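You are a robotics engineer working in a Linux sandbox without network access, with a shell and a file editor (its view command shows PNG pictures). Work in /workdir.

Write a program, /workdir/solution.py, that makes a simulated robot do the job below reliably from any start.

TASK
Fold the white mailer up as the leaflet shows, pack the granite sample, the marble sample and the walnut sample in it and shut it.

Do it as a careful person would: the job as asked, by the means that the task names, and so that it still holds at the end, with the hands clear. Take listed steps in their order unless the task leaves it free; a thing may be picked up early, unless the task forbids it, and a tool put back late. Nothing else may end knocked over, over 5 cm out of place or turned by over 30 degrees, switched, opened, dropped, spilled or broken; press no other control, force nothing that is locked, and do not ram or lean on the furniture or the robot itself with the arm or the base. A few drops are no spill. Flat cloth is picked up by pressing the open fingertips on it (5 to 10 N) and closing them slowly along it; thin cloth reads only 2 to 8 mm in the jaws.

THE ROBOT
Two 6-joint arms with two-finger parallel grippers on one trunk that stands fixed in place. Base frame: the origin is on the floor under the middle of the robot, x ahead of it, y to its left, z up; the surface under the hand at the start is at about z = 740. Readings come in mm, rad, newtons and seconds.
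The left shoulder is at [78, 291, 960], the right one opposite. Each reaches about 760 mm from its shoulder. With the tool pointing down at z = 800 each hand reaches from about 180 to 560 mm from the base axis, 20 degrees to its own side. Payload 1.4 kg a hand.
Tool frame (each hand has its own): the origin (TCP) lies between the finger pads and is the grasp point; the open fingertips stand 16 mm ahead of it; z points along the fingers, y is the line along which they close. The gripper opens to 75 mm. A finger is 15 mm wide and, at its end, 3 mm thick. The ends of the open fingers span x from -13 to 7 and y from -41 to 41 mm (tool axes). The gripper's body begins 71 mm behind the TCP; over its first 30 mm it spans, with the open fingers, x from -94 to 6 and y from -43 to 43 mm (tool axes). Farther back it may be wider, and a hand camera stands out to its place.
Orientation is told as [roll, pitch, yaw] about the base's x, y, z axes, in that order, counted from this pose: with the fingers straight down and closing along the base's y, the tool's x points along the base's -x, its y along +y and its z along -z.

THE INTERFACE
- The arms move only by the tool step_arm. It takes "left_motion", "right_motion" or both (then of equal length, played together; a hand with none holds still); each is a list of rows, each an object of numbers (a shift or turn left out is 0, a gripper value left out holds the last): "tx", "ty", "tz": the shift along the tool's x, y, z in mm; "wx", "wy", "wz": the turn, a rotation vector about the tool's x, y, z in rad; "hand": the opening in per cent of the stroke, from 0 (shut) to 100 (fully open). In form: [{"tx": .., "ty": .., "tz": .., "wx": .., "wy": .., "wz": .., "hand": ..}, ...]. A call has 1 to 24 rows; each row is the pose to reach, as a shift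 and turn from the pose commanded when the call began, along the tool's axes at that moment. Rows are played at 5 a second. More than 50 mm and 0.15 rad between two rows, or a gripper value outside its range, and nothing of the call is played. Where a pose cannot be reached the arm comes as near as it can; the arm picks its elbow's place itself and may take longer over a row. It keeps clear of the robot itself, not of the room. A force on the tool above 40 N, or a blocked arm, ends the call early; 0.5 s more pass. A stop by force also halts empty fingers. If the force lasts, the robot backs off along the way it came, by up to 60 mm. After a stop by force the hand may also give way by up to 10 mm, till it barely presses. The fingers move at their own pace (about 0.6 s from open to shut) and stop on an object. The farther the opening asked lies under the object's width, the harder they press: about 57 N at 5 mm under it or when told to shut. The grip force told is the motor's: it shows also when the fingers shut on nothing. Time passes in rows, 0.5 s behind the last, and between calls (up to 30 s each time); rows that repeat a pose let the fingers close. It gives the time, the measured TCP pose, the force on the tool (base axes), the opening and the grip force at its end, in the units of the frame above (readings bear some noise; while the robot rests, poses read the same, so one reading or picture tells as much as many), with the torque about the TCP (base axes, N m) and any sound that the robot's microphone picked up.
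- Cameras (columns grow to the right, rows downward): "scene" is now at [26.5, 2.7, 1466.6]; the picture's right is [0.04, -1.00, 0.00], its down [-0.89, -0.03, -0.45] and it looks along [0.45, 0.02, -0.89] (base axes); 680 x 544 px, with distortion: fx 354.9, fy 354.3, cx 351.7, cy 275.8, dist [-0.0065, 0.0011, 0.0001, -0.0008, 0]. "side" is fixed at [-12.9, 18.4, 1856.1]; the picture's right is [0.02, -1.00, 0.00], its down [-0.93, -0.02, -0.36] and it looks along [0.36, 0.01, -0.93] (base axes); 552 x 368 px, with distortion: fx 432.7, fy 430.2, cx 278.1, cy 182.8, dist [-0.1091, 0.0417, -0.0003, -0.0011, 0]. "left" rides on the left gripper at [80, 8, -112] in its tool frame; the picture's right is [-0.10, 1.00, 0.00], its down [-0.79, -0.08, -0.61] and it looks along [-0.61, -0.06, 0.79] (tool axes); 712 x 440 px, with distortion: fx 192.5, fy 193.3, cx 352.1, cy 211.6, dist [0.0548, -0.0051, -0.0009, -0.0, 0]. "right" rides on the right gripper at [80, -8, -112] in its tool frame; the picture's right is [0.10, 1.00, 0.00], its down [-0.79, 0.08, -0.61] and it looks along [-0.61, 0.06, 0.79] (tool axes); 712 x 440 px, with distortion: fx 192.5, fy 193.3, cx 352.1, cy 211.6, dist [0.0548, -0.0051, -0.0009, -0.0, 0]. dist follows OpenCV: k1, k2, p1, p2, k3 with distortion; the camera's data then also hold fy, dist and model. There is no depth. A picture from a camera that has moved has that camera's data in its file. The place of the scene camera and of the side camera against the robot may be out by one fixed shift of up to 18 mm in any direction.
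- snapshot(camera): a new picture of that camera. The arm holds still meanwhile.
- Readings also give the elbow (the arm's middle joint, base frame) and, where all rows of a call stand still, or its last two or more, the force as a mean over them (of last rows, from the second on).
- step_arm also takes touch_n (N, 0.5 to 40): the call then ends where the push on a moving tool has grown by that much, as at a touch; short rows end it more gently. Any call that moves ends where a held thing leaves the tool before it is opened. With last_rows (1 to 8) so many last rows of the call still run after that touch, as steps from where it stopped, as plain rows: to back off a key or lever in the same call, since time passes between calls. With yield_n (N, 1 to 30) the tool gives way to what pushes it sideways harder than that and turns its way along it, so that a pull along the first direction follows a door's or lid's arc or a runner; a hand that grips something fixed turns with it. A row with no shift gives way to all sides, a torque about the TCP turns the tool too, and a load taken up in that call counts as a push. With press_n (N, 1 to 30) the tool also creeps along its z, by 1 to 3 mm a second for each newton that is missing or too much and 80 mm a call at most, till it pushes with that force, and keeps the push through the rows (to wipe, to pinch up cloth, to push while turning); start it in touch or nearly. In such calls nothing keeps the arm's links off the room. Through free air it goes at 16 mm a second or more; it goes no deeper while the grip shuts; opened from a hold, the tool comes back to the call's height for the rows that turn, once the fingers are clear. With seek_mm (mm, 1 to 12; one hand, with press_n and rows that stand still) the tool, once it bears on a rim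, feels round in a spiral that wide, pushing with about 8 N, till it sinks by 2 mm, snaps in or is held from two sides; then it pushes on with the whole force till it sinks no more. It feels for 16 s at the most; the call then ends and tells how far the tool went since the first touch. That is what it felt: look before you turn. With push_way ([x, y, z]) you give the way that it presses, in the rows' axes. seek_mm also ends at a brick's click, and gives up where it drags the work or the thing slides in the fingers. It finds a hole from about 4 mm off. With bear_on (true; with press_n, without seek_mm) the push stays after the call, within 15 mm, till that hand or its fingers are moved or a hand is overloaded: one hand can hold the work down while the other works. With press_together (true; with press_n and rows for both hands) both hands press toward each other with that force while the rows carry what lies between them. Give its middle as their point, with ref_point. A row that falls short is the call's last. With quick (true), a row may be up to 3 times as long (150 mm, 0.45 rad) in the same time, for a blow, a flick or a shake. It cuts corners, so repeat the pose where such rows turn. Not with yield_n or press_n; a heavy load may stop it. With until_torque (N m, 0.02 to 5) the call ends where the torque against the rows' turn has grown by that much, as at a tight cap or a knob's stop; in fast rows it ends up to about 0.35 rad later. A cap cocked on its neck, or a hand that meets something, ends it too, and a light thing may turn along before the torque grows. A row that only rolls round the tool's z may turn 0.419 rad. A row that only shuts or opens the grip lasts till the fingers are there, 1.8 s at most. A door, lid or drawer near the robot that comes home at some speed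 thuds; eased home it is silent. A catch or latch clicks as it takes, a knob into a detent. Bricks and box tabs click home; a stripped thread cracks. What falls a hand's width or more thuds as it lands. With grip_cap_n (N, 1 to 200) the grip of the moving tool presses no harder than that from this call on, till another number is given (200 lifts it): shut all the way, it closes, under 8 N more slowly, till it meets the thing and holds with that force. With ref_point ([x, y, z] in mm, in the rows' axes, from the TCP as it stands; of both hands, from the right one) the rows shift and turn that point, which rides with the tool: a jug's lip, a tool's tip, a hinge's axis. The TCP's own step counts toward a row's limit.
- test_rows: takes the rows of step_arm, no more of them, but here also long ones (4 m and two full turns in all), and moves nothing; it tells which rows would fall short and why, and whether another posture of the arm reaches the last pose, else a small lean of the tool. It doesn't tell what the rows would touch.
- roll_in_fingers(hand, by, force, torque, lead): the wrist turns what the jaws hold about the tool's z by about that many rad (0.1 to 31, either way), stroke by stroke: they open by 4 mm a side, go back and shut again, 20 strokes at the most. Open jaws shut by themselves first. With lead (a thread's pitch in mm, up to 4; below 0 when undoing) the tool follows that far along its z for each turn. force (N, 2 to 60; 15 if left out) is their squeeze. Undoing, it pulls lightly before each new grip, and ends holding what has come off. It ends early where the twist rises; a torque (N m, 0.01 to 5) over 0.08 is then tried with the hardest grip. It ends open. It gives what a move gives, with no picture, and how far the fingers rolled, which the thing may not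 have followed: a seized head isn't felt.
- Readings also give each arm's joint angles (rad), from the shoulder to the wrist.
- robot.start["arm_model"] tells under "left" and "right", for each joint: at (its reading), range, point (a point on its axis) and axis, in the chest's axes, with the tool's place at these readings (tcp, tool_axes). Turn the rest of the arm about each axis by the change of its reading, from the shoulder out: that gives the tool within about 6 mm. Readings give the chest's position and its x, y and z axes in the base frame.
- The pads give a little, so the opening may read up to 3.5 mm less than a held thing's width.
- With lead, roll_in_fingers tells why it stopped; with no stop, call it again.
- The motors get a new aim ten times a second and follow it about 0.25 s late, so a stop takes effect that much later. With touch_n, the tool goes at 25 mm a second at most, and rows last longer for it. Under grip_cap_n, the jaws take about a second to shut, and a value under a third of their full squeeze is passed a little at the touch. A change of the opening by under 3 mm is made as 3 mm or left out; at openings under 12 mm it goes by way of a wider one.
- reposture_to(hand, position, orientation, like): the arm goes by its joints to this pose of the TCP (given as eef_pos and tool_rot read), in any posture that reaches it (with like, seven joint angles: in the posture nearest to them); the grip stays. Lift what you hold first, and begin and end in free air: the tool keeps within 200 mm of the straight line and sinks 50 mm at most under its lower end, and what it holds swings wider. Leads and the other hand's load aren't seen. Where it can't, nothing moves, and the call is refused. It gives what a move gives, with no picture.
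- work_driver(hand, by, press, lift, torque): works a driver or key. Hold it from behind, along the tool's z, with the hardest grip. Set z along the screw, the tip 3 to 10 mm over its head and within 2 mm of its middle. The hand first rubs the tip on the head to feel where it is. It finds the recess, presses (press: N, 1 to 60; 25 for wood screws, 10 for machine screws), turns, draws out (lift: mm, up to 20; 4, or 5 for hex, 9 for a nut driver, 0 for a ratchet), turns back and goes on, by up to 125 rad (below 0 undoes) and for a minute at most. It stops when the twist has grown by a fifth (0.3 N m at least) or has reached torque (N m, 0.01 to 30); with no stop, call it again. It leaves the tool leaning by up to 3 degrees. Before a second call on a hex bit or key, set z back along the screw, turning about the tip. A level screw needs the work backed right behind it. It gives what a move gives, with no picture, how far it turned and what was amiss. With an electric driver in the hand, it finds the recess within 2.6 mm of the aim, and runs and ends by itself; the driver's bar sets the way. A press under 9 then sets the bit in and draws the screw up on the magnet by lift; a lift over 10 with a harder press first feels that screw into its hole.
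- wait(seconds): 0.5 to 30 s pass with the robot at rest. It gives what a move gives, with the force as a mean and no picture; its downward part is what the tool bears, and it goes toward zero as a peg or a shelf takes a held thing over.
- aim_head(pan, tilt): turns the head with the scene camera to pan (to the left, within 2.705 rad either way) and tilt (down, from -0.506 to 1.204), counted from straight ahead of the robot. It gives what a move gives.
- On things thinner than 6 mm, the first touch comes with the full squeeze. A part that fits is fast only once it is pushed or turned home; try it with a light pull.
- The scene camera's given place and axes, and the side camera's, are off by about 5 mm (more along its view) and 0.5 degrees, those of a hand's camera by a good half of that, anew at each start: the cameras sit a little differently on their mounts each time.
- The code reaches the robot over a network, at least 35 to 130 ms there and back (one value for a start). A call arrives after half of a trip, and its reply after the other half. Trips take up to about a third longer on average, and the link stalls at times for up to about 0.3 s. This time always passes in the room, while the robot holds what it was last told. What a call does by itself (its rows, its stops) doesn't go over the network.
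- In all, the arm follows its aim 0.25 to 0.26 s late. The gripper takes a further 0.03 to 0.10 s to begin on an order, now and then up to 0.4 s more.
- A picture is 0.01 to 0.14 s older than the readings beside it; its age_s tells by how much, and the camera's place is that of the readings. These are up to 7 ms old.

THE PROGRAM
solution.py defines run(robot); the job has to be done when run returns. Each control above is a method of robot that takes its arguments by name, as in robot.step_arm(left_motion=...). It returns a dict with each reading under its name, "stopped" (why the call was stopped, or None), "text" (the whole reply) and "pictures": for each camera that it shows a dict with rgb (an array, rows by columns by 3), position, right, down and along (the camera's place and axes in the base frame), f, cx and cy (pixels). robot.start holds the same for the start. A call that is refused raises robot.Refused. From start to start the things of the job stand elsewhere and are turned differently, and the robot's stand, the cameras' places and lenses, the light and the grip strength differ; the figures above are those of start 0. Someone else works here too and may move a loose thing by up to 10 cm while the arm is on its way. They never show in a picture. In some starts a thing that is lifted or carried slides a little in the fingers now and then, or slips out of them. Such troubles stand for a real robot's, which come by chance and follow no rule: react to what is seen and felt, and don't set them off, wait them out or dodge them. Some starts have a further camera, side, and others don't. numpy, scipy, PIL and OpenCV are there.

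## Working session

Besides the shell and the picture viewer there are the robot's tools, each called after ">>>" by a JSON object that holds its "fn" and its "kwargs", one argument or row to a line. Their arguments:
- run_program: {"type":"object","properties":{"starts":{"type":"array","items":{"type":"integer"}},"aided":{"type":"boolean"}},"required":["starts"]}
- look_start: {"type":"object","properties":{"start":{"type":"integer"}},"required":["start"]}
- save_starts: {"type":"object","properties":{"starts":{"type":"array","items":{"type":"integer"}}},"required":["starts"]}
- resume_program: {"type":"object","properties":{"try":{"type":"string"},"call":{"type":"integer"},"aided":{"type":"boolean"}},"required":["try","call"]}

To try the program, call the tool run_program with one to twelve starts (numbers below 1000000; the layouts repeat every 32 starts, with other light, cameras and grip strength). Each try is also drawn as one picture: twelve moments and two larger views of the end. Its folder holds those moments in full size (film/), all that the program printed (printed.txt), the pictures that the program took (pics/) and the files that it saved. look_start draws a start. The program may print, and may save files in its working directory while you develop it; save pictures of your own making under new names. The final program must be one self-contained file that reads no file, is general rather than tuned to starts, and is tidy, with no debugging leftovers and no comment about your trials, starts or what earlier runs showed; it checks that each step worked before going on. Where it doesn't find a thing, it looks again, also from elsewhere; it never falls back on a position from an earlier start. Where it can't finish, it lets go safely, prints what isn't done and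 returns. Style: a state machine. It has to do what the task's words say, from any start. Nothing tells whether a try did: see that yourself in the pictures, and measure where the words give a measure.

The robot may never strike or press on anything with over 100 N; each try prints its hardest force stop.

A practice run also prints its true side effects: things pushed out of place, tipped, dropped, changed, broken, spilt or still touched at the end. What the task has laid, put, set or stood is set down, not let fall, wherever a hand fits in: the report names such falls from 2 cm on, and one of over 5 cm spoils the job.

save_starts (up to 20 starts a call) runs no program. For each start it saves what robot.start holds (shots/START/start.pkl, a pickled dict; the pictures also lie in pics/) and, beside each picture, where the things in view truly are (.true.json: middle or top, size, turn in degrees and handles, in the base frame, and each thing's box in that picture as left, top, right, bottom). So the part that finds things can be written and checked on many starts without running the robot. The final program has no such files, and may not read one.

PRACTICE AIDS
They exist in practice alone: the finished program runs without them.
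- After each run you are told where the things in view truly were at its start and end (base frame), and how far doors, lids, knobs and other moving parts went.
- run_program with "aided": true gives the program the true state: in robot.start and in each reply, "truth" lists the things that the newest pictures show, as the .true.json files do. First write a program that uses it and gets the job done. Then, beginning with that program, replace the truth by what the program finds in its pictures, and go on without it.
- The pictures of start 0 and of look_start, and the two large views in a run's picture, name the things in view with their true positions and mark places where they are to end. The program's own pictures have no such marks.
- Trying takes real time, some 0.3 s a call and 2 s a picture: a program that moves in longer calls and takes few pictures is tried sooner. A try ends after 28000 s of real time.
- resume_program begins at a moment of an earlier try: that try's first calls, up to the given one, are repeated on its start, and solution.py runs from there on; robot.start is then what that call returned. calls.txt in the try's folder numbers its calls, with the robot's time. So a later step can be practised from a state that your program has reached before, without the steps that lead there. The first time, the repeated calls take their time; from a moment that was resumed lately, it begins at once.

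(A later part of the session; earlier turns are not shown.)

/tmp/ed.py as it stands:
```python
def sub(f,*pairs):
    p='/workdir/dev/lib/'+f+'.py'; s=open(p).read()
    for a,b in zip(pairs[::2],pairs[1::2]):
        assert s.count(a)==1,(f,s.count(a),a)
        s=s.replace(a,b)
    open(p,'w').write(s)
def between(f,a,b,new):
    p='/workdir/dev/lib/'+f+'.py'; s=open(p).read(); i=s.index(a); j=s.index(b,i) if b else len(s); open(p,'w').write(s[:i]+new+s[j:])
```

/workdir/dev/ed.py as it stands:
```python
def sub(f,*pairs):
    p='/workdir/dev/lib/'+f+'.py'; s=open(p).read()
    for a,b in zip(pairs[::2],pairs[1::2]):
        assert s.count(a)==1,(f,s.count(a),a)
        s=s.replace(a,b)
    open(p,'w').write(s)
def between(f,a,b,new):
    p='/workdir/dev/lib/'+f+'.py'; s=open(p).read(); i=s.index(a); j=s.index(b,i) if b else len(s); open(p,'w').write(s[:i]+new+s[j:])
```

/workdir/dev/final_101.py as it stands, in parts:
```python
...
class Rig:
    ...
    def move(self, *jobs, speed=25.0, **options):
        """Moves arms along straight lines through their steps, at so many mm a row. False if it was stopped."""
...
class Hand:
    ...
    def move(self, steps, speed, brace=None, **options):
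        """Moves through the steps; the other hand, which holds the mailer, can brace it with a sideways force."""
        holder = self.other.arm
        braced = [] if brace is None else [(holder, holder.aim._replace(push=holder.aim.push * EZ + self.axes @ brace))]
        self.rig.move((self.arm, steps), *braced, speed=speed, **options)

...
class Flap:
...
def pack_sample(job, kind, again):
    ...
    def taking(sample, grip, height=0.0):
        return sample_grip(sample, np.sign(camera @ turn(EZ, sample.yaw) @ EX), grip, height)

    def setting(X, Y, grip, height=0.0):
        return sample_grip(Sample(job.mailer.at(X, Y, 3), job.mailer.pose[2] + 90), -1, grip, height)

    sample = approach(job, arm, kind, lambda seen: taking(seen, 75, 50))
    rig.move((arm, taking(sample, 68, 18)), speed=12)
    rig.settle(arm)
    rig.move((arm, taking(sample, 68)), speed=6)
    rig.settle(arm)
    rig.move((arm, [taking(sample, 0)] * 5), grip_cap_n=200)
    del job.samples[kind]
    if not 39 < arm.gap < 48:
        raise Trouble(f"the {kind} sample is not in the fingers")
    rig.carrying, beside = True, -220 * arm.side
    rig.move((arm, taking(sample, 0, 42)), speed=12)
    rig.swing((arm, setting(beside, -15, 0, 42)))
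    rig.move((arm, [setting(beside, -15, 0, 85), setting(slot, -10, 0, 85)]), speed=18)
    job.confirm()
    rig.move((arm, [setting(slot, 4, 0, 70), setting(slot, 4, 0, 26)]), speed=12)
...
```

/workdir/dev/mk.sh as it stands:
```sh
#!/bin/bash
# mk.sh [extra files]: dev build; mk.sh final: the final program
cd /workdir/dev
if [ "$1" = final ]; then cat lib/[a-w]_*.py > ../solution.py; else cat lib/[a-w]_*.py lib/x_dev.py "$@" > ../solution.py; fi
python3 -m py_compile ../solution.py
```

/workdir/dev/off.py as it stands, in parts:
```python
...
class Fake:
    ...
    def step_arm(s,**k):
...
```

>>> {"fn": "resume_program", "kwargs": {
  "try": "101_start217",
  "call": 443
}}

```text
start 217: the program ran to its end; ended at 854 s after 3 calls; force stops 1, the hardest at 40 N; side effects: sample granite is still touched; picture: runs/103_start217/film.png
truly, at the start (base frame, mm): white mailer middle [369.0, 41.0, 741.0], turned -105.0 degrees; granite sample middle [371.0, 354.0, 749.0], turned 86.0 degrees; white mailer inside top [373.0, 40.0, 743.0], turned -105.0 degrees; marble sample middle [577.0, 325.0, 749.0], turned -94.0 degrees; walnut sample middle [488.0, -237.0, 749.0], turned 144.0 degrees; white mailer right front ear middle [247.0, -63.0, 741.0], turned to -0.0 degrees (shut 90.0, open 0.0); white mailer right outer wall middle [333.0, -94.0, 741.0], turned to 0.0 degrees (shut 90.0, open 0.0); white mailer right wall top middle [324.0, -128.0, 741.0], turned to 0.0 degrees (shut 90.0, open 0.0); white mailer front wall middle [280.0, 65.0, 741.0], turned to 0.0 degrees (shut 90.0, open 0.0); white mailer left front ear middle [315.0, 193.0, 741.0], turned to -0.0 degrees (shut 90.0, open 0.0); white mailer right inner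 wall middle [315.0, -161.0, 741.0], turned to 0.0 degrees (shut 90.0, open 0.0); white mailer left wall top middle [415.0, 210.0, 741.0], turned to 0.0 degrees (shut 90.0, open 0.0); white mailer left inner wall middle [423.0, 243.0, 741.0], turned to 0.0 degrees (shut 90.0, open 0.0); white mailer left outer wall middle [406.0, 177.0, 741.0], turned to 0.0 degrees (shut 90.0, open 0.0); white mailer right back ear middle [424.0, -110.0, 741.0], turned to 0.0 degrees (shut 90.0, open 0.0); white mailer back wall middle [459.0, 17.0, 741.0], turned to -0.0 degrees (shut 90.0, open 0.0)
truly, at the end (base frame, mm): white mailer middle [378.0, -11.0, 741.0], turned -89.0 degrees; granite sample middle [371.0, 355.0, 749.0], turned 86.0 degrees; white mailer inside top [382.0, -10.0, 743.0], turned -89.0 degrees; marble sample middle [577.0, 325.0, 749.0], turned -94.0 degrees; walnut sample middle [481.0, -369.0, 749.0], turned 132.0 degrees; white mailer right wall top middle [380.0, -116.0, 805.0], turned to 88.2 degrees (shut 90.0, open 0.0); white mailer right lid wing middle [446.0, -130.0, 865.0], turned to -6.4 degrees (shut 90.0, open 0.0); white mailer right outer wall middle [380.0, -119.0, 773.0], turned to 89.6 degrees (shut 90.0, open 0.0); white mailer right inner wall middle [380.0, -112.0, 774.0], turned to 91.1 degrees (shut 90.0, open 0.0); white mailer left outer wall middle [376.0, 98.0, 773.0], turned to 89.6 degrees (shut 90.0, open 0.0); white mailer front wall middle [316.0, -12.0, 773.0], turned to 89.3 degrees (shut 90.0, open 0.0); white mailer lid middle [442.0, -10.0, 864.0], turned to -0.8 degrees (shut 90.0, open 0.0); white mailer left wall top middle [376.0, 95.0, 805.0], turned to 90.0 degrees (shut 90.0, open 0.0); white mailer left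 inner wall middle [376.0, 91.0, 774.0], turned to 89.3 degrees (shut 90.0, open 0.0); white mailer tuck flap middle [444.0, -9.0, 952.0], turned to 0.0 degrees (shut 90.0, open 0.0); white mailer left lid wing middle [440.0, 111.0, 865.0], turned to 0.1 degrees (shut 90.0, open 0.0)
truly, parts that move: white mailer right front ear turns from 90 (shut) to 0 (open) degrees: -0 at the start, -0 to -0 on the way, -0 at the end; white mailer right outer wall turns from 90 (shut) to 0 (open) degrees: 0 at the start, 0 to 89.6 on the way, 89.6 at the end; white mailer right wall top turns from 90 (shut) to 0 (open) degrees: 0 at the start, 0 to 88.2 on the way, 88.2 at the end; white mailer front wall turns from 90 (shut) to 0 (open) degrees: 0 at the start, 0 to 89.3 on the way, 89.3 at the end; white mailer left front ear turns from 90 (shut) to 0 (open) degrees: -0 at the start, -0 to -0 on the way, -0 at the end; white mailer right inner wall turns from 90 (shut) to 0 (open) degrees: 0 at the start, 0 to 91.1 on the way, 91.1 at the end; white mailer left wall top turns from 90 (shut) to 0 (open) degrees: 0 at the start, 0 to 90 on the way, 90 at the end; white mailer left inner wall turns from 90 (shut) to 0 (open) degrees: 0 at the start, 0 to 89.3 on the way, 89.3 at the end
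{'left_eef_pos': [360.3, 358.5, 764.3], 'left_tool_rot': [0.037, -0.462, -0.021], 'left_contact_force': [-0.7, 0.0, -0.3], 'left_mean force': [-0.65, -0.18, 2.42], 'left_ft_torque': [0.02, -0.1, -0.03], 'left_finger_gap': 43.4, 'left_finger_force': 55.3, 'left_joint angles': [-0.197, 0.314, 0.0, 2.498, -0.129, 1.511, -0.194], 'left_elbow': [159.0, 320.1, 1210.9]}
clock: 854.0
left_eef_pos: [360.3, 358.5, 764.2]
left_tool_rot: [0.037, -0.462, -0.021]
left_contact_force: [-0.9, -0.8, -0.5]
left_mean force: [-0.44, -0.34, 0.09]
left_ft_torque: [0.04, -0.09, 0.0]
left_finger_gap: 43.4
left_finger_force: 54.5
left_joint angles: [-0.197, 0.314, 0.0, 2.498, -0.129, 1.511, -0.194]
left_elbow: [159.0, 320.1, 1210.9]
right_eef_pos: [337.0, -249.2, 882.3]
right_tool_rot: [0.073, -0.284, 0.995]
right_contact_force: [0.2, 0.3, 0.0]
right_mean force: [0.32, -0.03, -0.12]
right_ft_torque: [-0.04, 0.01, 0.01]
right_finger_gap: 0.0
right_finger_force: 42.3
right_joint angles: [0.141, 0.094, 0.0, 2.107, 0.808, 1.309, -0.846]
right_elbow: [103.9, -294.0, 1223.1]
chest position: [0.1, -0.1, 960.0]
chest axes: [[1.0, 0.0, 0.0], [0.0, 1.0, 0.0], [0.0, 0.0, 1.0]]
head pan, tilt: [0.002, 1.1]
stops so far: 1, the hardest at 40 N
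```

```bash
cd /workdir; cat > solution.py <<'E'
def run(robot):
    for cap, n in ((20, 5), (200, 2)):
        r = robot.step_arm(left_motion=[{"hand": 0}] * n, grip_cap_n=cap)
        print(cap, r["clock"], r["stopped"], r["left_finger_gap"], r["left_finger_force"], r["left_contact_force"], r["left_eef_pos"])
E
```

```text
(no output)
```

>>> {"fn": "resume_program", "kwargs": {
  "try": "101_start217",
  "call": 442
}}

```text
start 217: the program ran to its end; ended at 855 s after 2 calls; force stops 0; side effects: sample granite is still touched; picture: runs/104_start217/film.png
truly, at the start (base frame, mm): white mailer middle [369.0, 41.0, 741.0], turned -105.0 degrees; granite sample middle [371.0, 354.0, 749.0], turned 86.0 degrees; white mailer inside top [373.0, 40.0, 743.0], turned -105.0 degrees; marble sample middle [577.0, 325.0, 749.0], turned -94.0 degrees; walnut sample middle [488.0, -237.0, 749.0], turned 144.0 degrees; white mailer right front ear middle [247.0, -63.0, 741.0], turned to -0.0 degrees (shut 90.0, open 0.0); white mailer right outer wall middle [333.0, -94.0, 741.0], turned to 0.0 degrees (shut 90.0, open 0.0); white mailer right wall top middle [324.0, -128.0, 741.0], turned to 0.0 degrees (shut 90.0, open 0.0); white mailer front wall middle [280.0, 65.0, 741.0], turned to 0.0 degrees (shut 90.0, open 0.0); white mailer left front ear middle [315.0, 193.0, 741.0], turned to -0.0 degrees (shut 90.0, open 0.0); white mailer right inner wall middle [315.0, -161.0, 741.0], turned to 0.0 degrees (shut 90.0, open 0.0); white mailer left wall top middle [415.0, 210.0, 741.0], turned to 0.0 degrees (shut 90.0, open 0.0); white mailer left inner wall middle [423.0, 243.0, 741.0], turned to 0.0 degrees (shut 90.0, open 0.0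); white mailer left outer wall middle [406.0, 177.0, 741.0], turned to 0.0 degrees (shut 90.0, open 0.0); white mailer right back ear middle [424.0, -110.0, 741.0], turned to 0.0 degrees (shut 90.0, open 0.0); white mailer back wall middle [459.0, 17.0, 741.0], turned to -0.0 degrees (shut 90.0, open 0.0)
truly, at the end (base frame, mm): white mailer middle [378.0, -11.0, 741.0], turned -89.0 degrees; granite sample middle [371.0, 355.0, 749.0], turned 86.0 degrees; white mailer inside top [382.0, -10.0, 743.0], turned -89.0 degrees; marble sample middle [577.0, 325.0, 749.0], turned -94.0 degrees; walnut sample middle [481.0, -369.0, 749.0], turned 132.0 degrees; white mailer right wall top middle [380.0, -116.0, 805.0], turned to 88.2 degrees (shut 90.0, open 0.0); white mailer right lid wing middle [446.0, -130.0, 865.0], turned to -6.4 degrees (shut 90.0, open 0.0); white mailer right outer wall middle [380.0, -119.0, 773.0], turned to 89.6 degrees (shut 90.0, open 0.0); white mailer right inner wall middle [380.0, -112.0, 774.0], turned to 91.1 degrees (shut 90.0, open 0.0); white mailer left outer wall middle [376.0, 98.0, 773.0], turned to 89.6 degrees (shut 90.0, open 0.0); white mailer front wall middle [316.0, -12.0, 773.0], turned to 89.3 degrees (shut 90.0, open 0.0); white mailer lid middle [442.0, -10.0, 864.0], turned to -0.8 degrees (shut 90.0, open 0.0); white mailer left wall top middle [376.0, 95.0, 805.0], turned to 90.0 degrees (shut 90.0, open 0.0); white mailer left inner wall middle [376.0, 91.0, 774.0], turned to 89.3 degrees (shut 90.0, open 0.0); white mailer tuck flap middle [444.0, -9.0, 952.0], turned to 0.0 degrees (shut 90.0, open 0.0); white mailer left lid wing middle [440.0, 111.0, 865.0], turned to 0.1 degrees (shut 90.0, open 0.0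)
truly, parts that move: white mailer right front ear turns from 90 (shut) to 0 (open) degrees: -0 at the start, -0 to -0 on the way, -0 at the end; white mailer right outer wall turns from 90 (shut) to 0 (open) degrees: 0 at the start, 0 to 89.6 on the way, 89.6 at the end; white mailer right wall top turns from 90 (shut) to 0 (open) degrees: 0 at the start, 0 to 88.2 on the way, 88.2 at the end; white mailer front wall turns from 90 (shut) to 0 (open) degrees: 0 at the start, 0 to 89.3 on the way, 89.3 at the end; white mailer left front ear turns from 90 (shut) to 0 (open) degrees: -0 at the start, -0 to -0 on the way, -0 at the end; white mailer right inner wall turns from 90 (shut) to 0 (open) degrees: 0 at the start, 0 to 91.1 on the way, 91.1 at the end; white mailer left wall top turns from 90 (shut) to 0 (open) degrees: 0 at the start, 0 to 90 on the way, 90 at the end; white mailer left inner wall turns from 90 (shut) to 0 (open) degrees: 0 at the start, 0 to 89.3 on the way, 89.3 at the end
20 854.4 None 43.7 16.0 [-0.5, -0.3, 0.5] [360.3, 358.8, 764.2]
200 855.4 None 43.4 53.3 [-0.8, -0.9, -0.7] [360.2, 358.9, 764.2]
```

```bash
cd /workdir/dev; python3 - <<'E'
exec(open('/workdir/dev/ed.py').read())
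sub('g_carry','''    rig.move((arm, [taking(sample, 0)] * 5), grip_cap_n=200)
''','''    rig.move((arm, [taking(sample, 0)] * 5), grip_cap_n=20)
    rig.move((arm, [taking(sample, 0)] * 2), grip_cap_n=200)
''')
E
./mk.sh final; diff final_101.py ../solution.py; cp ../solution.py final_105.py
```

```text
1926c1926,1927
<     rig.move((arm, [taking(sample, 0)] * 5), grip_cap_n=200)
---
>     rig.move((arm, [taking(sample, 0)] * 5), grip_cap_n=20)
>     rig.move((arm, [taking(sample, 0)] * 2), grip_cap_n=200)
```

>>> {"fn": "run_program", "kwargs": {
  "starts": [224,225,226,227,228,229,230,231,233,234,236,238]
}}

```text
start 224: the program ran to its end; ended at 1113 s after 594 calls; force stops 0; side effects: none; picture: runs/105_start224/film.png
truly, at the start (base frame, mm): white mailer middle [340.0, -38.0, 741.0], turned -83.0 degrees; granite sample middle [283.0, 331.0, 749.0], turned -8.0 degrees; white mailer inside top [344.0, -37.0, 743.0], turned -83.0 degrees; marble sample middle [475.0, 270.0, 749.0], turned -80.0 degrees; walnut sample middle [514.0, -388.0, 749.0], turned 160.0 degrees; white mailer front wall middle [248.0, -49.0, 741.0], turned to 0.0 degrees (shut 90.0, open 0.0); white mailer right outer wall middle [358.0, -176.0, 741.0], turned to 0.0 degrees (shut 90.0, open 0.0); white mailer left wall top middle [318.0, 136.0, 741.0], turned to 0.0 degrees (shut 90.0, open 0.0); white mailer left inner wall middle [313.0, 170.0, 741.0], turned to 0.0 degrees (shut 90.0, open 0.0); white mailer right front ear middle [266.0, -180.0, 741.0], turned to -0.0 degrees (shut 90.0, open 0.0); white mailer left outer wall middle [322.0, 101.0, 741.0], turned to 0.0 degrees (shut 90.0, open 0.0); white mailer back wall middle [432.0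, -26.0, 741.0], turned to -0.0 degrees (shut 90.0, open 0.0); white mailer right wall top middle [362.0, -211.0, 741.0], turned to 0.0 degrees (shut 90.0, open 0.0); white mailer left front ear middle [232.0, 82.0, 741.0], turned to -0.0 degrees (shut 90.0, open 0.0); white mailer right back ear middle [448.0, -157.0, 741.0], turned to 0.0 degrees (shut 90.0, open 0.0); white mailer left back ear middle [414.0, 105.0, 741.0], turned to 0.0 degrees (shut 90.0, open 0.0)
truly, at the end (base frame, mm): white mailer middle [371.0, -11.0, 741.0], turned -92.0 degrees; granite sample middle [377.0, 41.0, 752.0], turned -91.0 degrees; white mailer inside top [375.0, -11.0, 743.0], turned -92.0 degrees; marble sample middle [379.0, -10.0, 752.0], turned -94.0 degrees; walnut sample middle [375.0, -62.0, 752.0], turned 88.0 degrees; white mailer left wall top middle [375.0, 94.0, 804.0], turned to 92.9 degrees (shut 90.0, open 0.0); white mailer right wall top middle [368.0, -116.0, 804.0], turned to 92.8 degrees (shut 90.0, open 0.0); white mailer left outer wall middle [375.0, 97.0, 773.0], turned to 89.6 degrees (shut 90.0, open 0.0); white mailer right outer wall middle [367.0, -119.0, 773.0], turned to 89.6 degrees (shut 90.0, open 0.0); white mailer right back ear middle [401.0, -117.0, 771.0], turned to 89.6 degrees (shut 90.0, open 0.0); white mailer left back ear middle [408.0, 93.0, 771.0], turned to 89.6 degrees (shut 90.0, open 0.0); white mailer left inner wall middle [375.0, 90.0, 773.0], turned to 86.5 degrees (shut 90.0, open 0.0); white mailer right inner wall middle [368.0, -112.0, 773.0], turned to 86.5 degrees (shut 90.0, open 0.0); white mailer left lid wing middle [375.0, 84.0, 779.0], turned to 94.3 degrees (shut 90.0, open 0.0); white mailer right lid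 wing middle [369.0, -106.0, 779.0], turned to 93.8 degrees (shut 90.0, open 0.0); white mailer left front ear middle [341.0, 95.0, 772.0], turned to 89.6 degrees (shut 90.0, open 0.0)
truly, parts that move: white mailer front wall turns from 90 (shut) to 0 (open) degrees: 0 at the start, 0 to 159.5 on the way, 89.3 at the end; white mailer right outer wall turns from 90 (shut) to 0 (open) degrees: 0 at the start, 0 to 90.4 on the way, 89.6 at the end; white mailer left wall top turns from 90 (shut) to 0 (open) degrees: 0 at the start, 0 to 98.8 on the way, 92.9 at the end; white mailer left inner wall turns from 90 (shut) to 0 (open) degrees: 0 at the start, 0 to 108.1 on the way, 86.5 at the end; white mailer right front ear turns from 90 (shut) to 0 (open) degrees: -0 at the start, -73.3 to 157.7 on the way, 89.5 at the end; white mailer left outer wall turns from 90 (shut) to 0 (open) degrees: 0 at the start, -0.1 to 90.4 on the way, 89.6 at the end; white mailer back wall turns from 90 (shut) to 0 (open) degrees: -0 at the start, -0 to 153.6 on the way, 90.7 at the end; white mailer right wall top turns from 90 (shut) to 0 (open) degrees: 0 at the start, 0 to 99 on the way, 92.8 at the end

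start 225: the program ran to its end; ended at 1264 s after 680 calls; force stops 0; side effects: none; picture: runs/105_start225/film.png
truly, at the start (base frame, mm): white mailer middle [558.0, -57.0, 741.0], turned 111.0 degrees; granite sample middle [399.0, 372.0, 749.0], turned -17.0 degrees; white mailer inside top [554.0, -58.0, 743.0], turned 111.0 degrees; marble sample middle [542.0, 326.0, 749.0], turned 64.0 degrees; walnut sample middle [539.0, -361.0, 749.0], turned -106.0 degrees; white mailer tuck flap middle [303.0, -153.0, 741.0], turned to -0.0 degrees (shut 90.0, open 0.0); white mailer lid middle [385.0, -122.0, 741.0], turned to 0.0 degrees (shut 90.0, open 0.0); white mailer right lid wing middle [342.0, -10.0, 741.0], turned to 0.0 degrees (shut 90.0, open 0.0); white mailer back wall middle [470.0, -90.0, 741.0], turned to -0.0 degrees (shut 90.0, open 0.0); white mailer left lid wing middle [427.0, -235.0, 741.0], turned to 0.0 degrees (shut 90.0, open 0.0); white mailer right back ear middle [425.0, 34.0, 741.0], turned to 0.0 degrees (shut 90.0, open 0.0); white mailer left back ear middle [519.0, -213.0, 741.0], turned to 0.0 degrees (shut 90.0, open 0.0); white mailer right outer wall middle [508.0, 74.0, 741.0], turned to 0.0 degrees (shut 90.0, open 0.0); white mailer right wall top middle [496.0, 107.0, 741.0], turned to 0.0 degrees (shut 90.0, open 0.0); white mailer right inner wall middle [484.0, 139.0, 741.0], turned to 0.0 degrees (shut 90.0, open 0.0); white mailer left outer wall middle [607.0, -188.0, 741.0], turned to 0.0 degrees (shut 90.0, open 0.0)
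truly, at the end (base frame, mm): white mailer middle [377.0, -10.0, 741.0], turned -89.0 degrees; granite sample middle [378.0, 45.0, 752.0], turned -89.0 degrees; white mailer inside top [381.0, -10.0, 743.0], turned -89.0 degrees; marble sample middle [381.0, -5.0, 752.0], turned 91.0 degrees; walnut sample middle [376.0, -59.0, 752.0], turned -88.0 degrees; white mailer right wall top middle [378.0, -115.0, 804.0], turned to 92.8 degrees (shut 90.0, open 0.0); white mailer left wall top middle [376.0, 95.0, 804.0], turned to 92.9 degrees (shut 90.0, open 0.0); white mailer right outer wall middle [378.0, -118.0, 773.0], turned to 89.6 degrees (shut 90.0, open 0.0); white mailer left outer wall middle [376.0, 99.0, 773.0], turned to 89.6 degrees (shut 90.0, open 0.0); white mailer right back ear middle [412.0, -115.0, 771.0], turned to 89.6 degrees (shut 90.0, open 0.0); white mailer left back ear middle [409.0, 96.0, 771.0], turned to 89.6 degrees (shut 90.0, open 0.0); white mailer right inner wall middle [378.0, -111.0, 773.0], turned to 86.6 degrees (shut 90.0, open 0.0); white mailer left inner wall middle [376.0, 92.0, 773.0], turned to 86.5 degrees (shut 90.0, open 0.0); white mailer right lid wing middle [379.0, -105.0, 779.0], turned to 95.6 degrees (shut 90.0, open 0.0); white mailer left lid wing middle [377.0, 85.0, 779.0], turned to 94.4 degrees (shut 90.0, open 0.0); white mailer right front ear middle [344.0, -115.0, 772.0], turned to 89.5 degrees (shut 90.0, open 0.0)
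truly, parts that move: white mailer tuck flap turns from 90 (shut) to 0 (open) degrees: -0 at the start, -0 to 116.4 on the way, 88.1 at the end; white mailer lid turns from 90 (shut) to 0 (open) degrees: 0 at the start, -22.3 to 91.5 on the way, 91.5 at the end; white mailer right lid wing turns from 90 (shut) to 0 (open) degrees: 0 at the start, -36.8 to 161.6 on the way, 95.6 at the end; white mailer back wall turns from 90 (shut) to 0 (open) degrees: -0 at the start, -0 to 152.9 on the way, 90.7 at the end; white mailer left lid wing turns from 90 (shut) to 0 (open) degrees: 0 at the start, 0 to 159.6 on the way, 94.4 at the end; white mailer right back ear turns from 90 (shut) to 0 (open) degrees: 0 at the start, -47 to 158.2 on the way, 89.6 at the end; white mailer left back ear turns from 90 (shut) to 0 (open) degrees: 0 at the start, -47 to 159.9 on the way, 89.6 at the end; white mailer right outer wall turns from 90 (shut) to 0 (open) degrees: 0 at the start, 0 to 90.5 on the way, 89.6 at the end

start 226: the program ran to its end; ended at 1211 s after 667 calls; force stops 0; side effects: none; picture: runs/105_start226/film.png
truly, at the start (base frame, mm): white mailer middle [405.0, 173.0, 741.0], turned -116.0 degrees; granite sample middle [275.0, 417.0, 749.0], turned -57.0 degrees; white mailer inside top [409.0, 171.0, 743.0], turned -116.0 degrees; marble sample middle [572.0, 421.0, 749.0], turned -2.0 degrees; walnut sample middle [374.0, -319.0, 749.0], turned -135.0 degrees; white mailer left front ear middle [381.0, 332.0, 741.0], turned to -0.0 degrees (shut 90.0, open 0.0); white mailer front wall middle [322.0, 214.0, 741.0], turned to 0.0 degrees (shut 90.0, open 0.0); white mailer right inner wall middle [314.0, -15.0, 741.0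], turned to 0.0 degrees (shut 90.0, open 0.0); white mailer right wall top middle [329.0, 16.0, 741.0], turned to 0.0 degrees (shut 90.0, open 0.0); white mailer left outer wall middle [466.0, 299.0, 741.0], turned to 0.0 degrees (shut 90.0, open 0.0); white mailer right outer wall middle [344.0, 47.0, 741.0], turned to 0.0 degrees (shut 90.0, open 0.0); white mailer right front ear middle [265.0, 94.0, 741.0], turned to -0.0 degrees (shut 90.0, open 0.0); white mailer left wall top middle [482.0, 330.0, 741.0], turned to 0.0 degrees (shut 90.0, open 0.0); white mailer left inner wall middle [497.0, 361.0, 741.0], turned to 0.0 degrees (shut 90.0, open 0.0); white mailer right back ear middle [430.0, 14.0, 741.0], turned to 0.0 degrees (shut 90.0, open 0.0); white mailer left back ear middle [546.0, 252.0, 741.0], turned to 0.0 degrees (shut 90.0, open 0.0)
truly, at the end (base frame, mm): white mailer middle [383.0, -10.0, 741.0], turned -88.0 degrees; granite sample middle [377.0, 45.0, 752.0], turned -89.0 degrees; marble sample middle [384.0, -5.0, 752.0], turned -88.0 degrees; walnut sample middle [390.0, -56.0, 752.0], turned -87.0 degrees; white mailer left wall top middle [379.0, 95.0, 804.0], turned to 92.8 degrees (shut 90.0, open 0.0); white mailer right wall top middle [387.0, -115.0, 804.0], turned to 92.8 degrees (shut 90.0, open 0.0); white mailer left outer wall middle [379.0, 99.0, 773.0], turned to 89.6 degrees (shut 90.0, open 0.0); white mailer left back ear middle [413.0, 96.0, 771.0], turned to 89.6 degrees (shut 90.0, open 0.0); white mailer left inner wall middle [379.0, 91.0, 773.0], turned to 86.6 degrees (shut 90.0, open 0.0); white mailer left lid wing middle [380.0, 86.0, 779.0], turned to 92.3 degrees (shut 90.0, open 0.0); white mailer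 right outer wall middle [387.0, -118.0, 773.0], turned to 89.6 degrees (shut 90.0, open 0.0); white mailer left front ear middle [345.0, 94.0, 772.0], turned to 89.7 degrees (shut 90.0, open 0.0); white mailer right inner wall middle [387.0, -111.0, 773.0], turned to 86.6 degrees (shut 90.0, open 0.0); white mailer right lid wing middle [387.0, -105.0, 779.0], turned to 93.5 degrees (shut 90.0, open 0.0); white mailer right front ear middle [352.0, -116.0, 772.0], turned to 89.5 degrees (shut 90.0, open 0.0); white mailer lid middle [383.0, -10.0, 802.0], turned to 91.3 degrees (shut 90.0, open 0.0)
truly, parts that move: white mailer left front ear turns from 90 (shut) to 0 (open) degrees: -0 at the start, -76 to 157.4 on the way, 89.7 at the end; white mailer front wall turns from 90 (shut) to 0 (open) degrees: 0 at the start, 0 to 160.3 on the way, 89.3 at the end; white mailer right inner wall turns from 90 (shut) to 0 (open) degrees: 0 at the start, 0 to 107.5 on the way, 86.6 at the end; white mailer right wall top turns from 90 (shut) to 0 (open) degrees: 0 at the start, 0 to 99.4 on the way, 92.8 at the end; white mailer left outer wall turns from 90 (shut) to 0 (open) degrees: 0 at the start, -0.1 to 90.4 on the way, 89.6 at the end; white mailer right outer wall turns from 90 (shut) to 0 (open) degrees: 0 at the start, 0 to 90.4 on the way, 89.6 at the end; white mailer right front ear turns from 90 (shut) to 0 (open) degrees: -0 at the start, -76 to 156.5 on the way, 89.5 at the end; white mailer left wall top turns from 90 (shut) to 0 (open) degrees: 0 at the start, 0 to 99 on the way, 92.8 at the end

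start 227: the program ran to its end; ended at 1285 s after 674 calls; force stops 0; side effects: none; picture: runs/105_start227/film.png
truly, at the start (base frame, mm): white mailer middle [355.0, -81.0, 741.0], turned -143.0 degrees; granite sample middle [499.0, 224.0, 749.0], turned -163.0 degrees; white mailer inside top [357.0, -84.0, 743.0], turned -143.0 degrees; marble sample middle [360.0, 250.0, 749.0], turned -23.0 degrees; walnut sample middle [249.0, -346.0, 749.0], turned -53.0 degrees; white mailer right outer wall middle [242.0, -165.0, 741.0], turned to 0.0 degrees (shut 90.0, open 0.0); white mailer back wall middle [410.0, -156.0, 741.0], turned to -0.0 degrees (shut 90.0, open 0.0); white mailer right back ear middle [303.0, -234.0, 741.0], turned to 0.0 degrees (shut 90.0, open 0.0); white mailer right wall top middle [214.0, -185.0, 741.0], turned to 0.0 degrees (shut 90.0, open 0.0); white mailer front wall middle [299.0, -7.0, 741.0], turned to 0.0 degrees (shut 90.0, open 0.0); white mailer right front ear middle [194.0, -86.0, 741.0], turned to -0.0 degrees (shut 90.0, open 0.0); white mailer right inner wall middle [187.0, -206.0, 741.0], turned to 0.0 degrees (shut 90.0, open 0.0); white mailer lid middle [465.0, -229.0, 741.0], turned to -0.0 degrees (shut 90.0, open 0.0); white mailer right lid wing middle [369.0, -302.0, 741.0], turned to 0.0 degrees (shut 90.0, open 0.0); white mailer left outer wall middle [467.0, 3.0, 741.0], turned to 0.0 degrees (shut 90.0, open 0.0); white mailer left back ear middle [515.0, -76.0, 741.0], turned to 0.0 degrees (shut 90.0, open 0.0)
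truly, at the end (base frame, mm): white mailer middle [380.0, -39.0, 741.0], turned -91.0 degrees; granite sample middle [382.0, 11.0, 752.0], turned -92.0 degrees; white mailer inside top [384.0, -39.0, 743.0], turned -91.0 degrees; marble sample middle [387.0, -39.0, 752.0], turned -92.0 degrees; walnut sample middle [382.0, -92.0, 752.0], turned -90.0 degrees; white mailer right wall top middle [379.0, -144.0, 805.0], turned to 88.8 degrees (shut 90.0, open 0.0); white mailer left wall top middle [382.0, 66.0, 804.0], turned to 93.7 degrees (shut 90.0, open 0.0); white mailer right outer wall middle [379.0, -148.0, 773.0], turned to 89.6 degrees (shut 90.0, open 0.0); white mailer right inner wall middle [379.0, -140.0, 774.0], turned to 90.5 degrees (shut 90.0, open 0.0); white mailer left outer wall middle [382.0, 70.0, 773.0], turned to 89.6 degrees (shut 90.0, open 0.0); white mailer right lid wing middle [380.0, -134.0, 779.0], turned to 95.6 degrees (shut 90.0, open 0.0); white mailer right front ear middle [345.0, -144.0, 772.0], turned to 89.5 degrees (shut 90.0, open 0.0); white mailer left back ear middle [415.0, 66.0, 771.0], turned to 89.6 degrees (shut 90.0, open 0.0); white mailer left inner wall middle [382.0, 62.0, 773.0], turned to 85.6 degrees (shut 90.0, open 0.0); white mailer left lid wing middle [382.0, 56.0, 779.0], turned to 96.1 degrees (shut 90.0, open 0.0); white mailer left front ear middle [347.0, 67.0, 772.0], turned to 89.5 degrees (shut 90.0, open 0.0)
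truly, parts that move: white mailer right outer wall turns from 90 (shut) to 0 (open) degrees: 0 at the start, 0 to 90.4 on the way, 89.6 at the end; white mailer back wall turns from 90 (shut) to 0 (open) degrees: -0 at the start, -0 to 153.2 on the way, 90.7 at the end; white mailer right back ear turns from 90 (shut) to 0 (open) degrees: 0 at the start, -48.3 to 159 on the way, 89.7 at the end; white mailer right wall top turns from 90 (shut) to 0 (open) degrees: 0 at the start, 0 to 99.1 on the way, 88.8 at the end; white mailer front wall turns from 90 (shut) to 0 (open) degrees: 0 at the start, 0 to 160.2 on the way, 89.4 at the end; white mailer right front ear turns from 90 (shut) to 0 (open) degrees: -0 at the start, -75.5 to 159.6 on the way, 89.5 at the end; white mailer right inner wall turns from 90 (shut) to 0 (open) degrees: 0 at the start, 0 to 109.1 on the way, 90.5 at the end; white mailer lid turns from 90 (shut) to 0 (open) degrees: -0 at the start, -22.2 to 91.5 on the way, 91.5 at the end

start 228: the program ran to its end; ended at 1294 s after 743 calls; force stops 0; side effects: none; picture: runs/105_start228/film.png
truly, at the start (base frame, mm): white mailer middle [405.0, -99.0, 741.0], turned -75.0 degrees; granite sample middle [289.0, 268.0, 749.0], turned 132.0 degrees; white mailer inside top [409.0, -98.0, 743.0], turned -75.0 degrees; marble sample middle [259.0, 404.0, 749.0], turned -34.0 degrees; walnut sample middle [197.0, -192.0, 749.0], turned 3.0 degrees; white mailer front wall middle [315.0, -122.0, 741.0], turned to 0.0 degrees (shut 90.0, open 0.0); white mailer left front ear middle [283.0, 6.0, 741.0], turned to -0.0 degrees (shut 90.0, open 0.0); white mailer right front ear middle [349.0, -250.0, 741.0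], turned to -0.0 degrees (shut 90.0, open 0.0); white mailer left outer wall middle [370.0, 37.0, 741.0], turned to 0.0 degrees (shut 90.0, open 0.0); white mailer left inner wall middle [352.0, 104.0, 741.0], turned to 0.0 degrees (shut 90.0, open 0.0); white mailer left wall top middle [361.0, 71.0, 741.0], turned to 0.0 degrees (shut 90.0, open 0.0); white mailer right outer wall middle [440.0, -234.0, 741.0], turned to 0.0 degrees (shut 90.0, open 0.0); white mailer back wall middle [495.0, -75.0, 741.0], turned to -0.0 degrees (shut 90.0, open 0.0); white mailer right wall top middle [449.0, -268.0, 741.0], turned to 0.0 degrees (shut 90.0, open 0.0); white mailer left back ear middle [460.0, 52.0, 741.0], turned to 0.0 degrees (shut 90.0, open 0.0); white mailer right back ear middle [527.0, -204.0, 741.0], turned to 0.0 degrees (shut 90.0, open 0.0)
truly, at the end (base frame, mm): white mailer middle [372.0, -43.0, 741.0], turned -90.0 degrees; granite sample middle [371.0, 8.0, 752.0], turned 89.0 degrees; white mailer inside top [376.0, -43.0, 743.0], turned -90.0 degrees; marble sample middle [381.0, -41.0, 752.0], turned -90.0 degrees; walnut sample middle [373.0, -93.0, 752.0], turned -88.0 degrees; white mailer right wall top middle [373.0, -148.0, 804.0], turned to 92.8 degrees (shut 90.0, open 0.0); white mailer left wall top middle [371.0, 62.0, 804.0], turned to 93.3 degrees (shut 90.0, open 0.0); white mailer right outer wall middle [373.0, -152.0, 773.0], turned to 89.6 degrees (shut 90.0, open 0.0); white mailer left outer wall middle [371.0, 65.0, 773.0], turned to 89.6 degrees (shut 90.0, open 0.0); white mailer right inner wall middle [373.0, -145.0, 773.0], turned to 86.5 degrees (shut 90.0, open 0.0); white mailer left back ear middle [405.0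, 62.0, 771.0], turned to 89.6 degrees (shut 90.0, open 0.0); white mailer right lid wing middle [373.0, -138.0, 779.0], turned to 96.2 degrees (shut 90.0, open 0.0); white mailer left inner wall middle [371.0, 58.0, 773.0], turned to 86.1 degrees (shut 90.0, open 0.0); white mailer right front ear middle [338.0, -148.0, 772.0], turned to 89.5 degrees (shut 90.0, open 0.0); white mailer left lid wing middle [372.0, 52.0, 779.0], turned to 95.4 degrees (shut 90.0, open 0.0); white mailer left front ear middle [337.0, 62.0, 772.0], turned to 89.5 degrees (shut 90.0, open 0.0)
truly, parts that move: white mailer front wall turns from 90 (shut) to 0 (open) degrees: 0 at the start, 0 to 160.5 on the way, 89.4 at the end; white mailer left front ear turns from 90 (shut) to 0 (open) degrees: -0 at the start, -76.4 to 157 on the way, 89.5 at the end; white mailer right front ear turns from 90 (shut) to 0 (open) degrees: -0 at the start, -76.4 to 157.8 on the way, 89.5 at the end; white mailer left outer wall turns from 90 (shut) to 0 (open) degrees: 0 at the start, -0.1 to 90.4 on the way, 89.6 at the end; white mailer left inner wall turns from 90 (shut) to 0 (open) degrees: 0 at the start, 0 to 109.1 on the way, 86.1 at the end; white mailer left wall top turns from 90 (shut) to 0 (open) degrees: 0 at the start, 0 to 99.2 on the way, 93.3 at the end; white mailer right outer wall turns from 90 (shut) to 0 (open) degrees: 0 at the start, 0 to 90.1 on the way, 89.6 at the end; white mailer back wall turns from 90 (shut) to 0 (open) degrees: -0 at the start, -0 to 154.7 on the way, 90.7 at the end
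lift lid: the wing slipped off the finger
pack walnut: a move ended early: out of reach
pack walnut: the walnut sample is not where it was

start 229: the program ran to its end; ended at 1196 s after 648 calls; force stops 0; side effects: none; picture: runs/105_start229/film.png
truly, at the start (base frame, mm): white mailer middle [419.0, -163.0, 741.0], turned -22.0 degrees; granite sample middle [514.0, 308.0, 749.0], turned -160.0 degrees; white mailer inside top [420.0, -160.0, 743.0], turned -22.0 degrees; marble sample middle [412.0, 296.0, 749.0], turned 75.0 degrees; walnut sample middle [399.0, -427.0, 749.0], turned -93.0 degrees; white mailer left outer wall middle [289.0, -111.0, 741.0], turned to 0.0 degrees (shut 90.0, open 0.0); white mailer front wall middle [384.0, -249.0, 741.0], turned to 0.0 degrees (shut 90.0, open 0.0); white mailer left front ear middle [261.0, -198.0, 741.0], turned to -0.0 degrees (shut 90.0, open 0.0); white mailer left wall top middle [257.0, -97.0, 741.0], turned to 0.0 degrees (shut 90.0, open 0.0); white mailer back wall middle [454.0, -77.0, 741.0], turned to -0.0 degrees (shut 90.0, open 0.0); white mailer left back ear middle [330.0, -28.0, 741.0], turned to 0.0 degrees (shut 90.0, open 0.0); white mailer left inner wall middle [225.0, -85.0, 741.0], turned to 0.0 degrees (shut 90.0, open 0.0); white mailer right outer wall middle [548.0, -216.0, 741.0], turned to 0.0 degrees (shut 90.0, open 0.0); white mailer right front ear middle [507.0, -298.0, 741.0], turned to -0.0 degrees (shut 90.0, open 0.0); white mailer lid middle [488.0, 8.0, 741.0], turned to -0.0 degrees (shut 90.0, open 0.0); white mailer left lid wing middle [377.0, 54.0, 741.0], turned to 0.0 degrees (shut 90.0, open 0.0)
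truly, at the end (base frame, mm): white mailer middle [378.0, -18.0, 741.0], turned -89.0 degrees; granite sample middle [384.0, 30.0, 752.0], turned -90.0 degrees; white mailer inside top [382.0, -18.0, 743.0], turned -89.0 degrees; marble sample middle [384.0, -18.0, 752.0], turned 90.0 degrees; walnut sample middle [379.0, -71.0, 752.0], turned -89.0 degrees; white mailer right wall top middle [379.0, -124.0, 805.0], turned to 88.0 degrees (shut 90.0, open 0.0); white mailer left wall top middle [377.0, 87.0, 804.0], turned to 93.7 degrees (shut 90.0, open 0.0); white mailer right outer wall middle [379.0, -127.0, 773.0], turned to 89.6 degrees (shut 90.0, open 0.0); white mailer left outer wall middle [377.0, 90.0, 773.0], turned to 89.6 degrees (shut 90.0, open 0.0); white mailer right back ear middle [413.0, -123.0, 771.0], turned to 89.6 degrees (shut 90.0, open 0.0); white mailer right inner wall middle [379.0, -120.0, 774.0], turned to 91.3 degrees (shut 90.0, open 0.0); white mailer left back ear middle [410.0, 87.0, 771.0], turned to 89.6 degrees (shut 90.0, open 0.0); white mailer right lid wing middle [380.0, -114.0, 779.0], turned to 94.4 degrees (shut 90.0, open 0.0); white mailer left inner wall middle [377.0, 83.0, 773.0], turned to 85.6 degrees (shut 90.0, open 0.0); white mailer left lid wing middle [378.0, 77.0, 779.0], turned to 94.6 degrees (shut 90.0, open 0.0); white mailer left front ear middle [342.0, 86.0, 772.0], turned to 89.5 degrees (shut 90.0, open 0.0)
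truly, parts that move: white mailer left outer wall turns from 90 (shut) to 0 (open) degrees: 0 at the start, -0.1 to 90.5 on the way, 89.6 at the end; white mailer front wall turns from 90 (shut) to 0 (open) degrees: 0 at the start, 0 to 159.7 on the way, 89.4 at the end; white mailer left front ear turns from 90 (shut) to 0 (open) degrees: -0 at the start, -74.1 to 157.5 on the way, 89.5 at the end; white mailer left wall top turns from 90 (shut) to 0 (open) degrees: 0 at the start, 0 to 98.9 on the way, 93.7 at the end; white mailer back wall turns from 90 (shut) to 0 (open) degrees: -0 at the start, -0 to 153.8 on the way, 90.8 at the end; white mailer left back ear turns from 90 (shut) to 0 (open) degrees: 0 at the start, -50.6 to 161.4 on the way, 89.6 at the end; white mailer left inner wall turns from 90 (shut) to 0 (open) degrees: 0 at the start, -1.3 to 108.9 on the way, 85.6 at the end; white mailer right outer wall turns from 90 (shut) to 0 (open) degrees: 0 at the start, 0 to 90.4 on the way, 89.6 at the end

start 230: the program ran to its end; ended at 1317 s after 717 calls; force stops 0; side effects: none; picture: runs/105_start230/film.png
truly, at the start (base frame, mm): white mailer middle [453.0, -138.0, 741.0], turned 2.0 degrees; granite sample middle [389.0, 235.0, 749.0], turned -35.0 degrees; white mailer inside top [452.0, -134.0, 743.0], turned 2.0 degrees; marble sample middle [637.0, 264.0, 749.0], turned 43.0 degrees; walnut sample middle [572.0, -373.0, 749.0], turned -27.0 degrees; white mailer left front ear middle [324.0, -235.0, 741.0], turned to -0.0 degrees (shut 90.0, open 0.0); white mailer left outer wall middle [313.0, -144.0, 741.0], turned to -0.0 degrees (shut 90.0, open 0.0); white mailer left wall top middle [278.0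, -145.0, 741.0], turned to -0.0 degrees (shut 90.0, open 0.0); white mailer left inner wall middle [244.0, -147.0, 741.0], turned to -0.0 degrees (shut 90.0, open 0.0); white mailer front wall middle [457.0, -231.0, 741.0], turned to 0.0 degrees (shut 90.0, open 0.0); white mailer left lid wing middle [324.0, 42.0, 741.0], turned to 0.0 degrees (shut 90.0, open 0.0); white mailer left back ear middle [316.0, -52.0, 741.0], turned to 0.0 degrees (shut 90.0, open 0.0); white mailer back wall middle [449.0, -45.0, 741.0], turned to -0.0 degrees (shut 90.0, open 0.0); white mailer lid middle [445.0, 46.0, 741.0], turned to -0.0 degrees (shut 90.0, open 0.0); white mailer tuck flap middle [441.0, 134.0, 741.0], turned to -0.0 degrees (shut 90.0, open 0.0); white mailer right front ear middle [589.0, -224.0, 741.0], turned to -0.0 degrees (shut 90.0, open 0.0)
truly, at the end (base frame, mm): white mailer middle [373.0, -8.0, 741.0], turned -92.0 degrees; granite sample middle [377.0, 42.0, 752.0], turned -92.0 degrees; white mailer inside top [377.0, -8.0, 743.0], turned -92.0 degrees; marble sample middle [374.0, -4.0, 752.0], turned 87.0 degrees; walnut sample middle [371.0, -63.0, 752.0], turned -92.0 degrees; white mailer left wall top middle [376.0, 98.0, 804.0], turned to 94.9 degrees (shut 90.0, open 0.0); white mailer right wall top middle [370.0, -113.0, 804.0], turned to 92.8 degrees (shut 90.0, open 0.0); white mailer left outer wall middle [376.0, 101.0, 773.0], turned to 89.6 degrees (shut 90.0, open 0.0); white mailer right outer wall middle [370.0, -116.0, 773.0], turned to 89.6 degrees (shut 90.0, open 0.0); white mailer right back ear middle [403.0, -114.0, 771.0], turned to 89.6 degrees (shut 90.0, open 0.0); white mailer left back ear middle [409.0, 97.0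, 771.0], turned to 89.6 degrees (shut 90.0, open 0.0); white mailer left inner wall middle [376.0, 94.0, 773.0], turned to 85.5 degrees (shut 90.0, open 0.0); white mailer right inner wall middle [370.0, -109.0, 773.0], turned to 86.6 degrees (shut 90.0, open 0.0); white mailer left lid wing middle [376.0, 87.0, 779.0], turned to 95.4 degrees (shut 90.0, open 0.0); white mailer right lid wing middle [371.0, -103.0, 779.0], turned to 93.5 degrees (shut 90.0, open 0.0); white mailer left front ear middle [341.0, 98.0, 772.0], turned to 89.5 degrees (shut 90.0, open 0.0)
truly, parts that move: white mailer left front ear turns from 90 (shut) to 0 (open) degrees: -0 at the start, -75.5 to 157.6 on the way, 89.5 at the end; white mailer left outer wall turns from 90 (shut) to 0 (open) degrees: -0 at the start, -0 to 90.4 on the way, 89.6 at the end; white mailer left wall top turns from 90 (shut) to 0 (open) degrees: -0 at the start, -0 to 99.1 on the way, 94.9 at the end; white mailer left inner wall turns from 90 (shut) to 0 (open) degrees: -0 at the start, -0 to 109.2 on the way, 85.5 at the end; white mailer front wall turns from 90 (shut) to 0 (open) degrees: 0 at the start, 0 to 160.2 on the way, 89.2 at the end; white mailer left lid wing turns from 90 (shut) to 0 (open) degrees: 0 at the start, 0 to 161.3 on the way, 95.4 at the end; white mailer left back ear turns from 90 (shut) to 0 (open) degrees: 0 at the start, -54.5 to 161.2 on the way, 89.6 at the end; white mailer back wall turns from 90 (shut) to 0 (open) degrees: -0 at the start, -0 to 154.9 on the way, 91.1 at the end

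start 231: the program ran to its end; ended at 1241 s after 645 calls; force stops 0; side effects: none; picture: runs/105_start231/film.png
truly, at the start (base frame, mm): white mailer middle [419.0, -106.0, 741.0], turned -94.0 degrees; granite sample middle [469.0, 372.0, 749.0], turned 48.0 degrees; white mailer inside top [423.0, -106.0, 743.0], turned -94.0 degrees; marble sample middle [417.0, 262.0, 749.0], turned -72.0 degrees; walnut sample middle [344.0, -436.0, 749.0], turned 119.0 degrees; white mailer right front ear middle [319.0, -232.0, 741.0], turned to -0.0 degrees (shut 90.0, open 0.0); white mailer right outer wall middle [410.0, -246.0, 741.0], turned to 0.0 degrees (shut 90.0, open 0.0); white mailer left front ear middle [336.0, 32.0, 741.0], turned to -0.0 degrees (shut 90.0, open 0.0); white mailer right wall top middle [407.0, -280.0, 741.0], turned to 0.0 degrees (shut 90.0, open 0.0); white mailer right inner wall middle [405.0, -315.0, 741.0], turned to 0.0 degrees (shut 90.0, open 0.0); white mailer left wall top middle [430.0, 69.0, 741.0], turned to 0.0 degrees (shut 90.0, open 0.0); white mailer left inner wall middle [432.0, 103.0, 741.0], turned to 0.0 degrees (shut 90.0, open 0.0); white mailer left outer wall middle [428.0, 34.0, 741.0], turned to 0.0 degrees (shut 90.0, open 0.0); white mailer front wall middle [326.0, -100.0, 741.0], turned to 0.0 degrees (shut 90.0, open 0.0); white mailer right back ear middle [502.0, -244.0, 741.0], turned to 0.0 degrees (shut 90.0, open 0.0); white mailer back wall middle [512.0, -112.0, 741.0], turned to -0.0 degrees (shut 90.0, open 0.0)
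truly, at the end (base frame, mm): white mailer middle [387.0, -20.0, 741.0], turned -94.0 degrees; granite sample middle [394.0, 30.0, 752.0], turned 84.0 degrees; white mailer inside top [391.0, -21.0, 743.0], turned -94.0 degrees; marble sample middle [395.0, -17.0, 752.0], turned -96.0 degrees; walnut sample middle [387.0, -69.0, 752.0], turned 87.0 degrees; white mailer right wall top middle [380.0, -125.0, 804.0], turned to 94.4 degrees (shut 90.0, open 0.0); white mailer left wall top middle [395.0, 85.0, 804.0], turned to 92.9 degrees (shut 90.0, open 0.0); white mailer right outer wall middle [379.0, -129.0, 773.0], turned to 89.6 degrees (shut 90.0, open 0.0); white mailer right inner wall middle [380.0, -122.0, 773.0], turned to 85.7 degrees (shut 90.0, open 0.0); white mailer right lid wing middle [381.0, -115.0, 779.0], turned to 94.6 degrees (shut 90.0, open 0.0); white mailer left outer wall middle [395.0, 88.0, 773.0], turned to 89.6 degrees (shut 90.0, open 0.0); white mailer left front ear middle [361.0, 87.0, 772.0], turned to 89.6 degrees (shut 90.0, open 0.0); white mailer left inner wall middle [395.0, 81.0, 773.0], turned to 86.4 degrees (shut 90.0, open 0.0); white mailer left lid wing middle [395.0, 74.0, 779.0], turned to 95.0 degrees (shut 90.0, open 0.0); white mailer left back ear middle [428.0, 82.0, 771.0], turned to 89.6 degrees (shut 90.0, open 0.0); white mailer lid middle [388.0, -20.0, 802.0], turned to 91.5 degrees (shut 90.0, open 0.0)
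truly, parts that move: white mailer right front ear turns from 90 (shut) to 0 (open) degrees: -0 at the start, -73.4 to 158.3 on the way, 89.5 at the end; white mailer right outer wall turns from 90 (shut) to 0 (open) degrees: 0 at the start, 0 to 90.4 on the way, 89.6 at the end; white mailer left front ear turns from 90 (shut) to 0 (open) degrees: -0 at the start, -73.4 to 156.9 on the way, 89.6 at the end; white mailer right wall top turns from 90 (shut) to 0 (open) degrees: 0 at the start, 0 to 155.7 on the way, 94.4 at the end; white mailer right inner wall turns from 90 (shut) to 0 (open) degrees: 0 at the start, 0 to 107.2 on the way, 85.7 at the end; white mailer left wall top turns from 90 (shut) to 0 (open) degrees: 0 at the start, 0 to 99.2 on the way, 92.9 at the end; white mailer left inner wall turns from 90 (shut) to 0 (open) degrees: 0 at the start, 0 to 109 on the way, 86.4 at the end; white mailer left outer wall turns from 90 (shut) to 0 (open) degrees: 0 at the start, -0.1 to 90.5 on the way, 89.6 at the end

start 233: the program ran to its end; ended at 1199 s after 649 calls; force stops 0; side effects: none; picture: runs/105_start233/film.png
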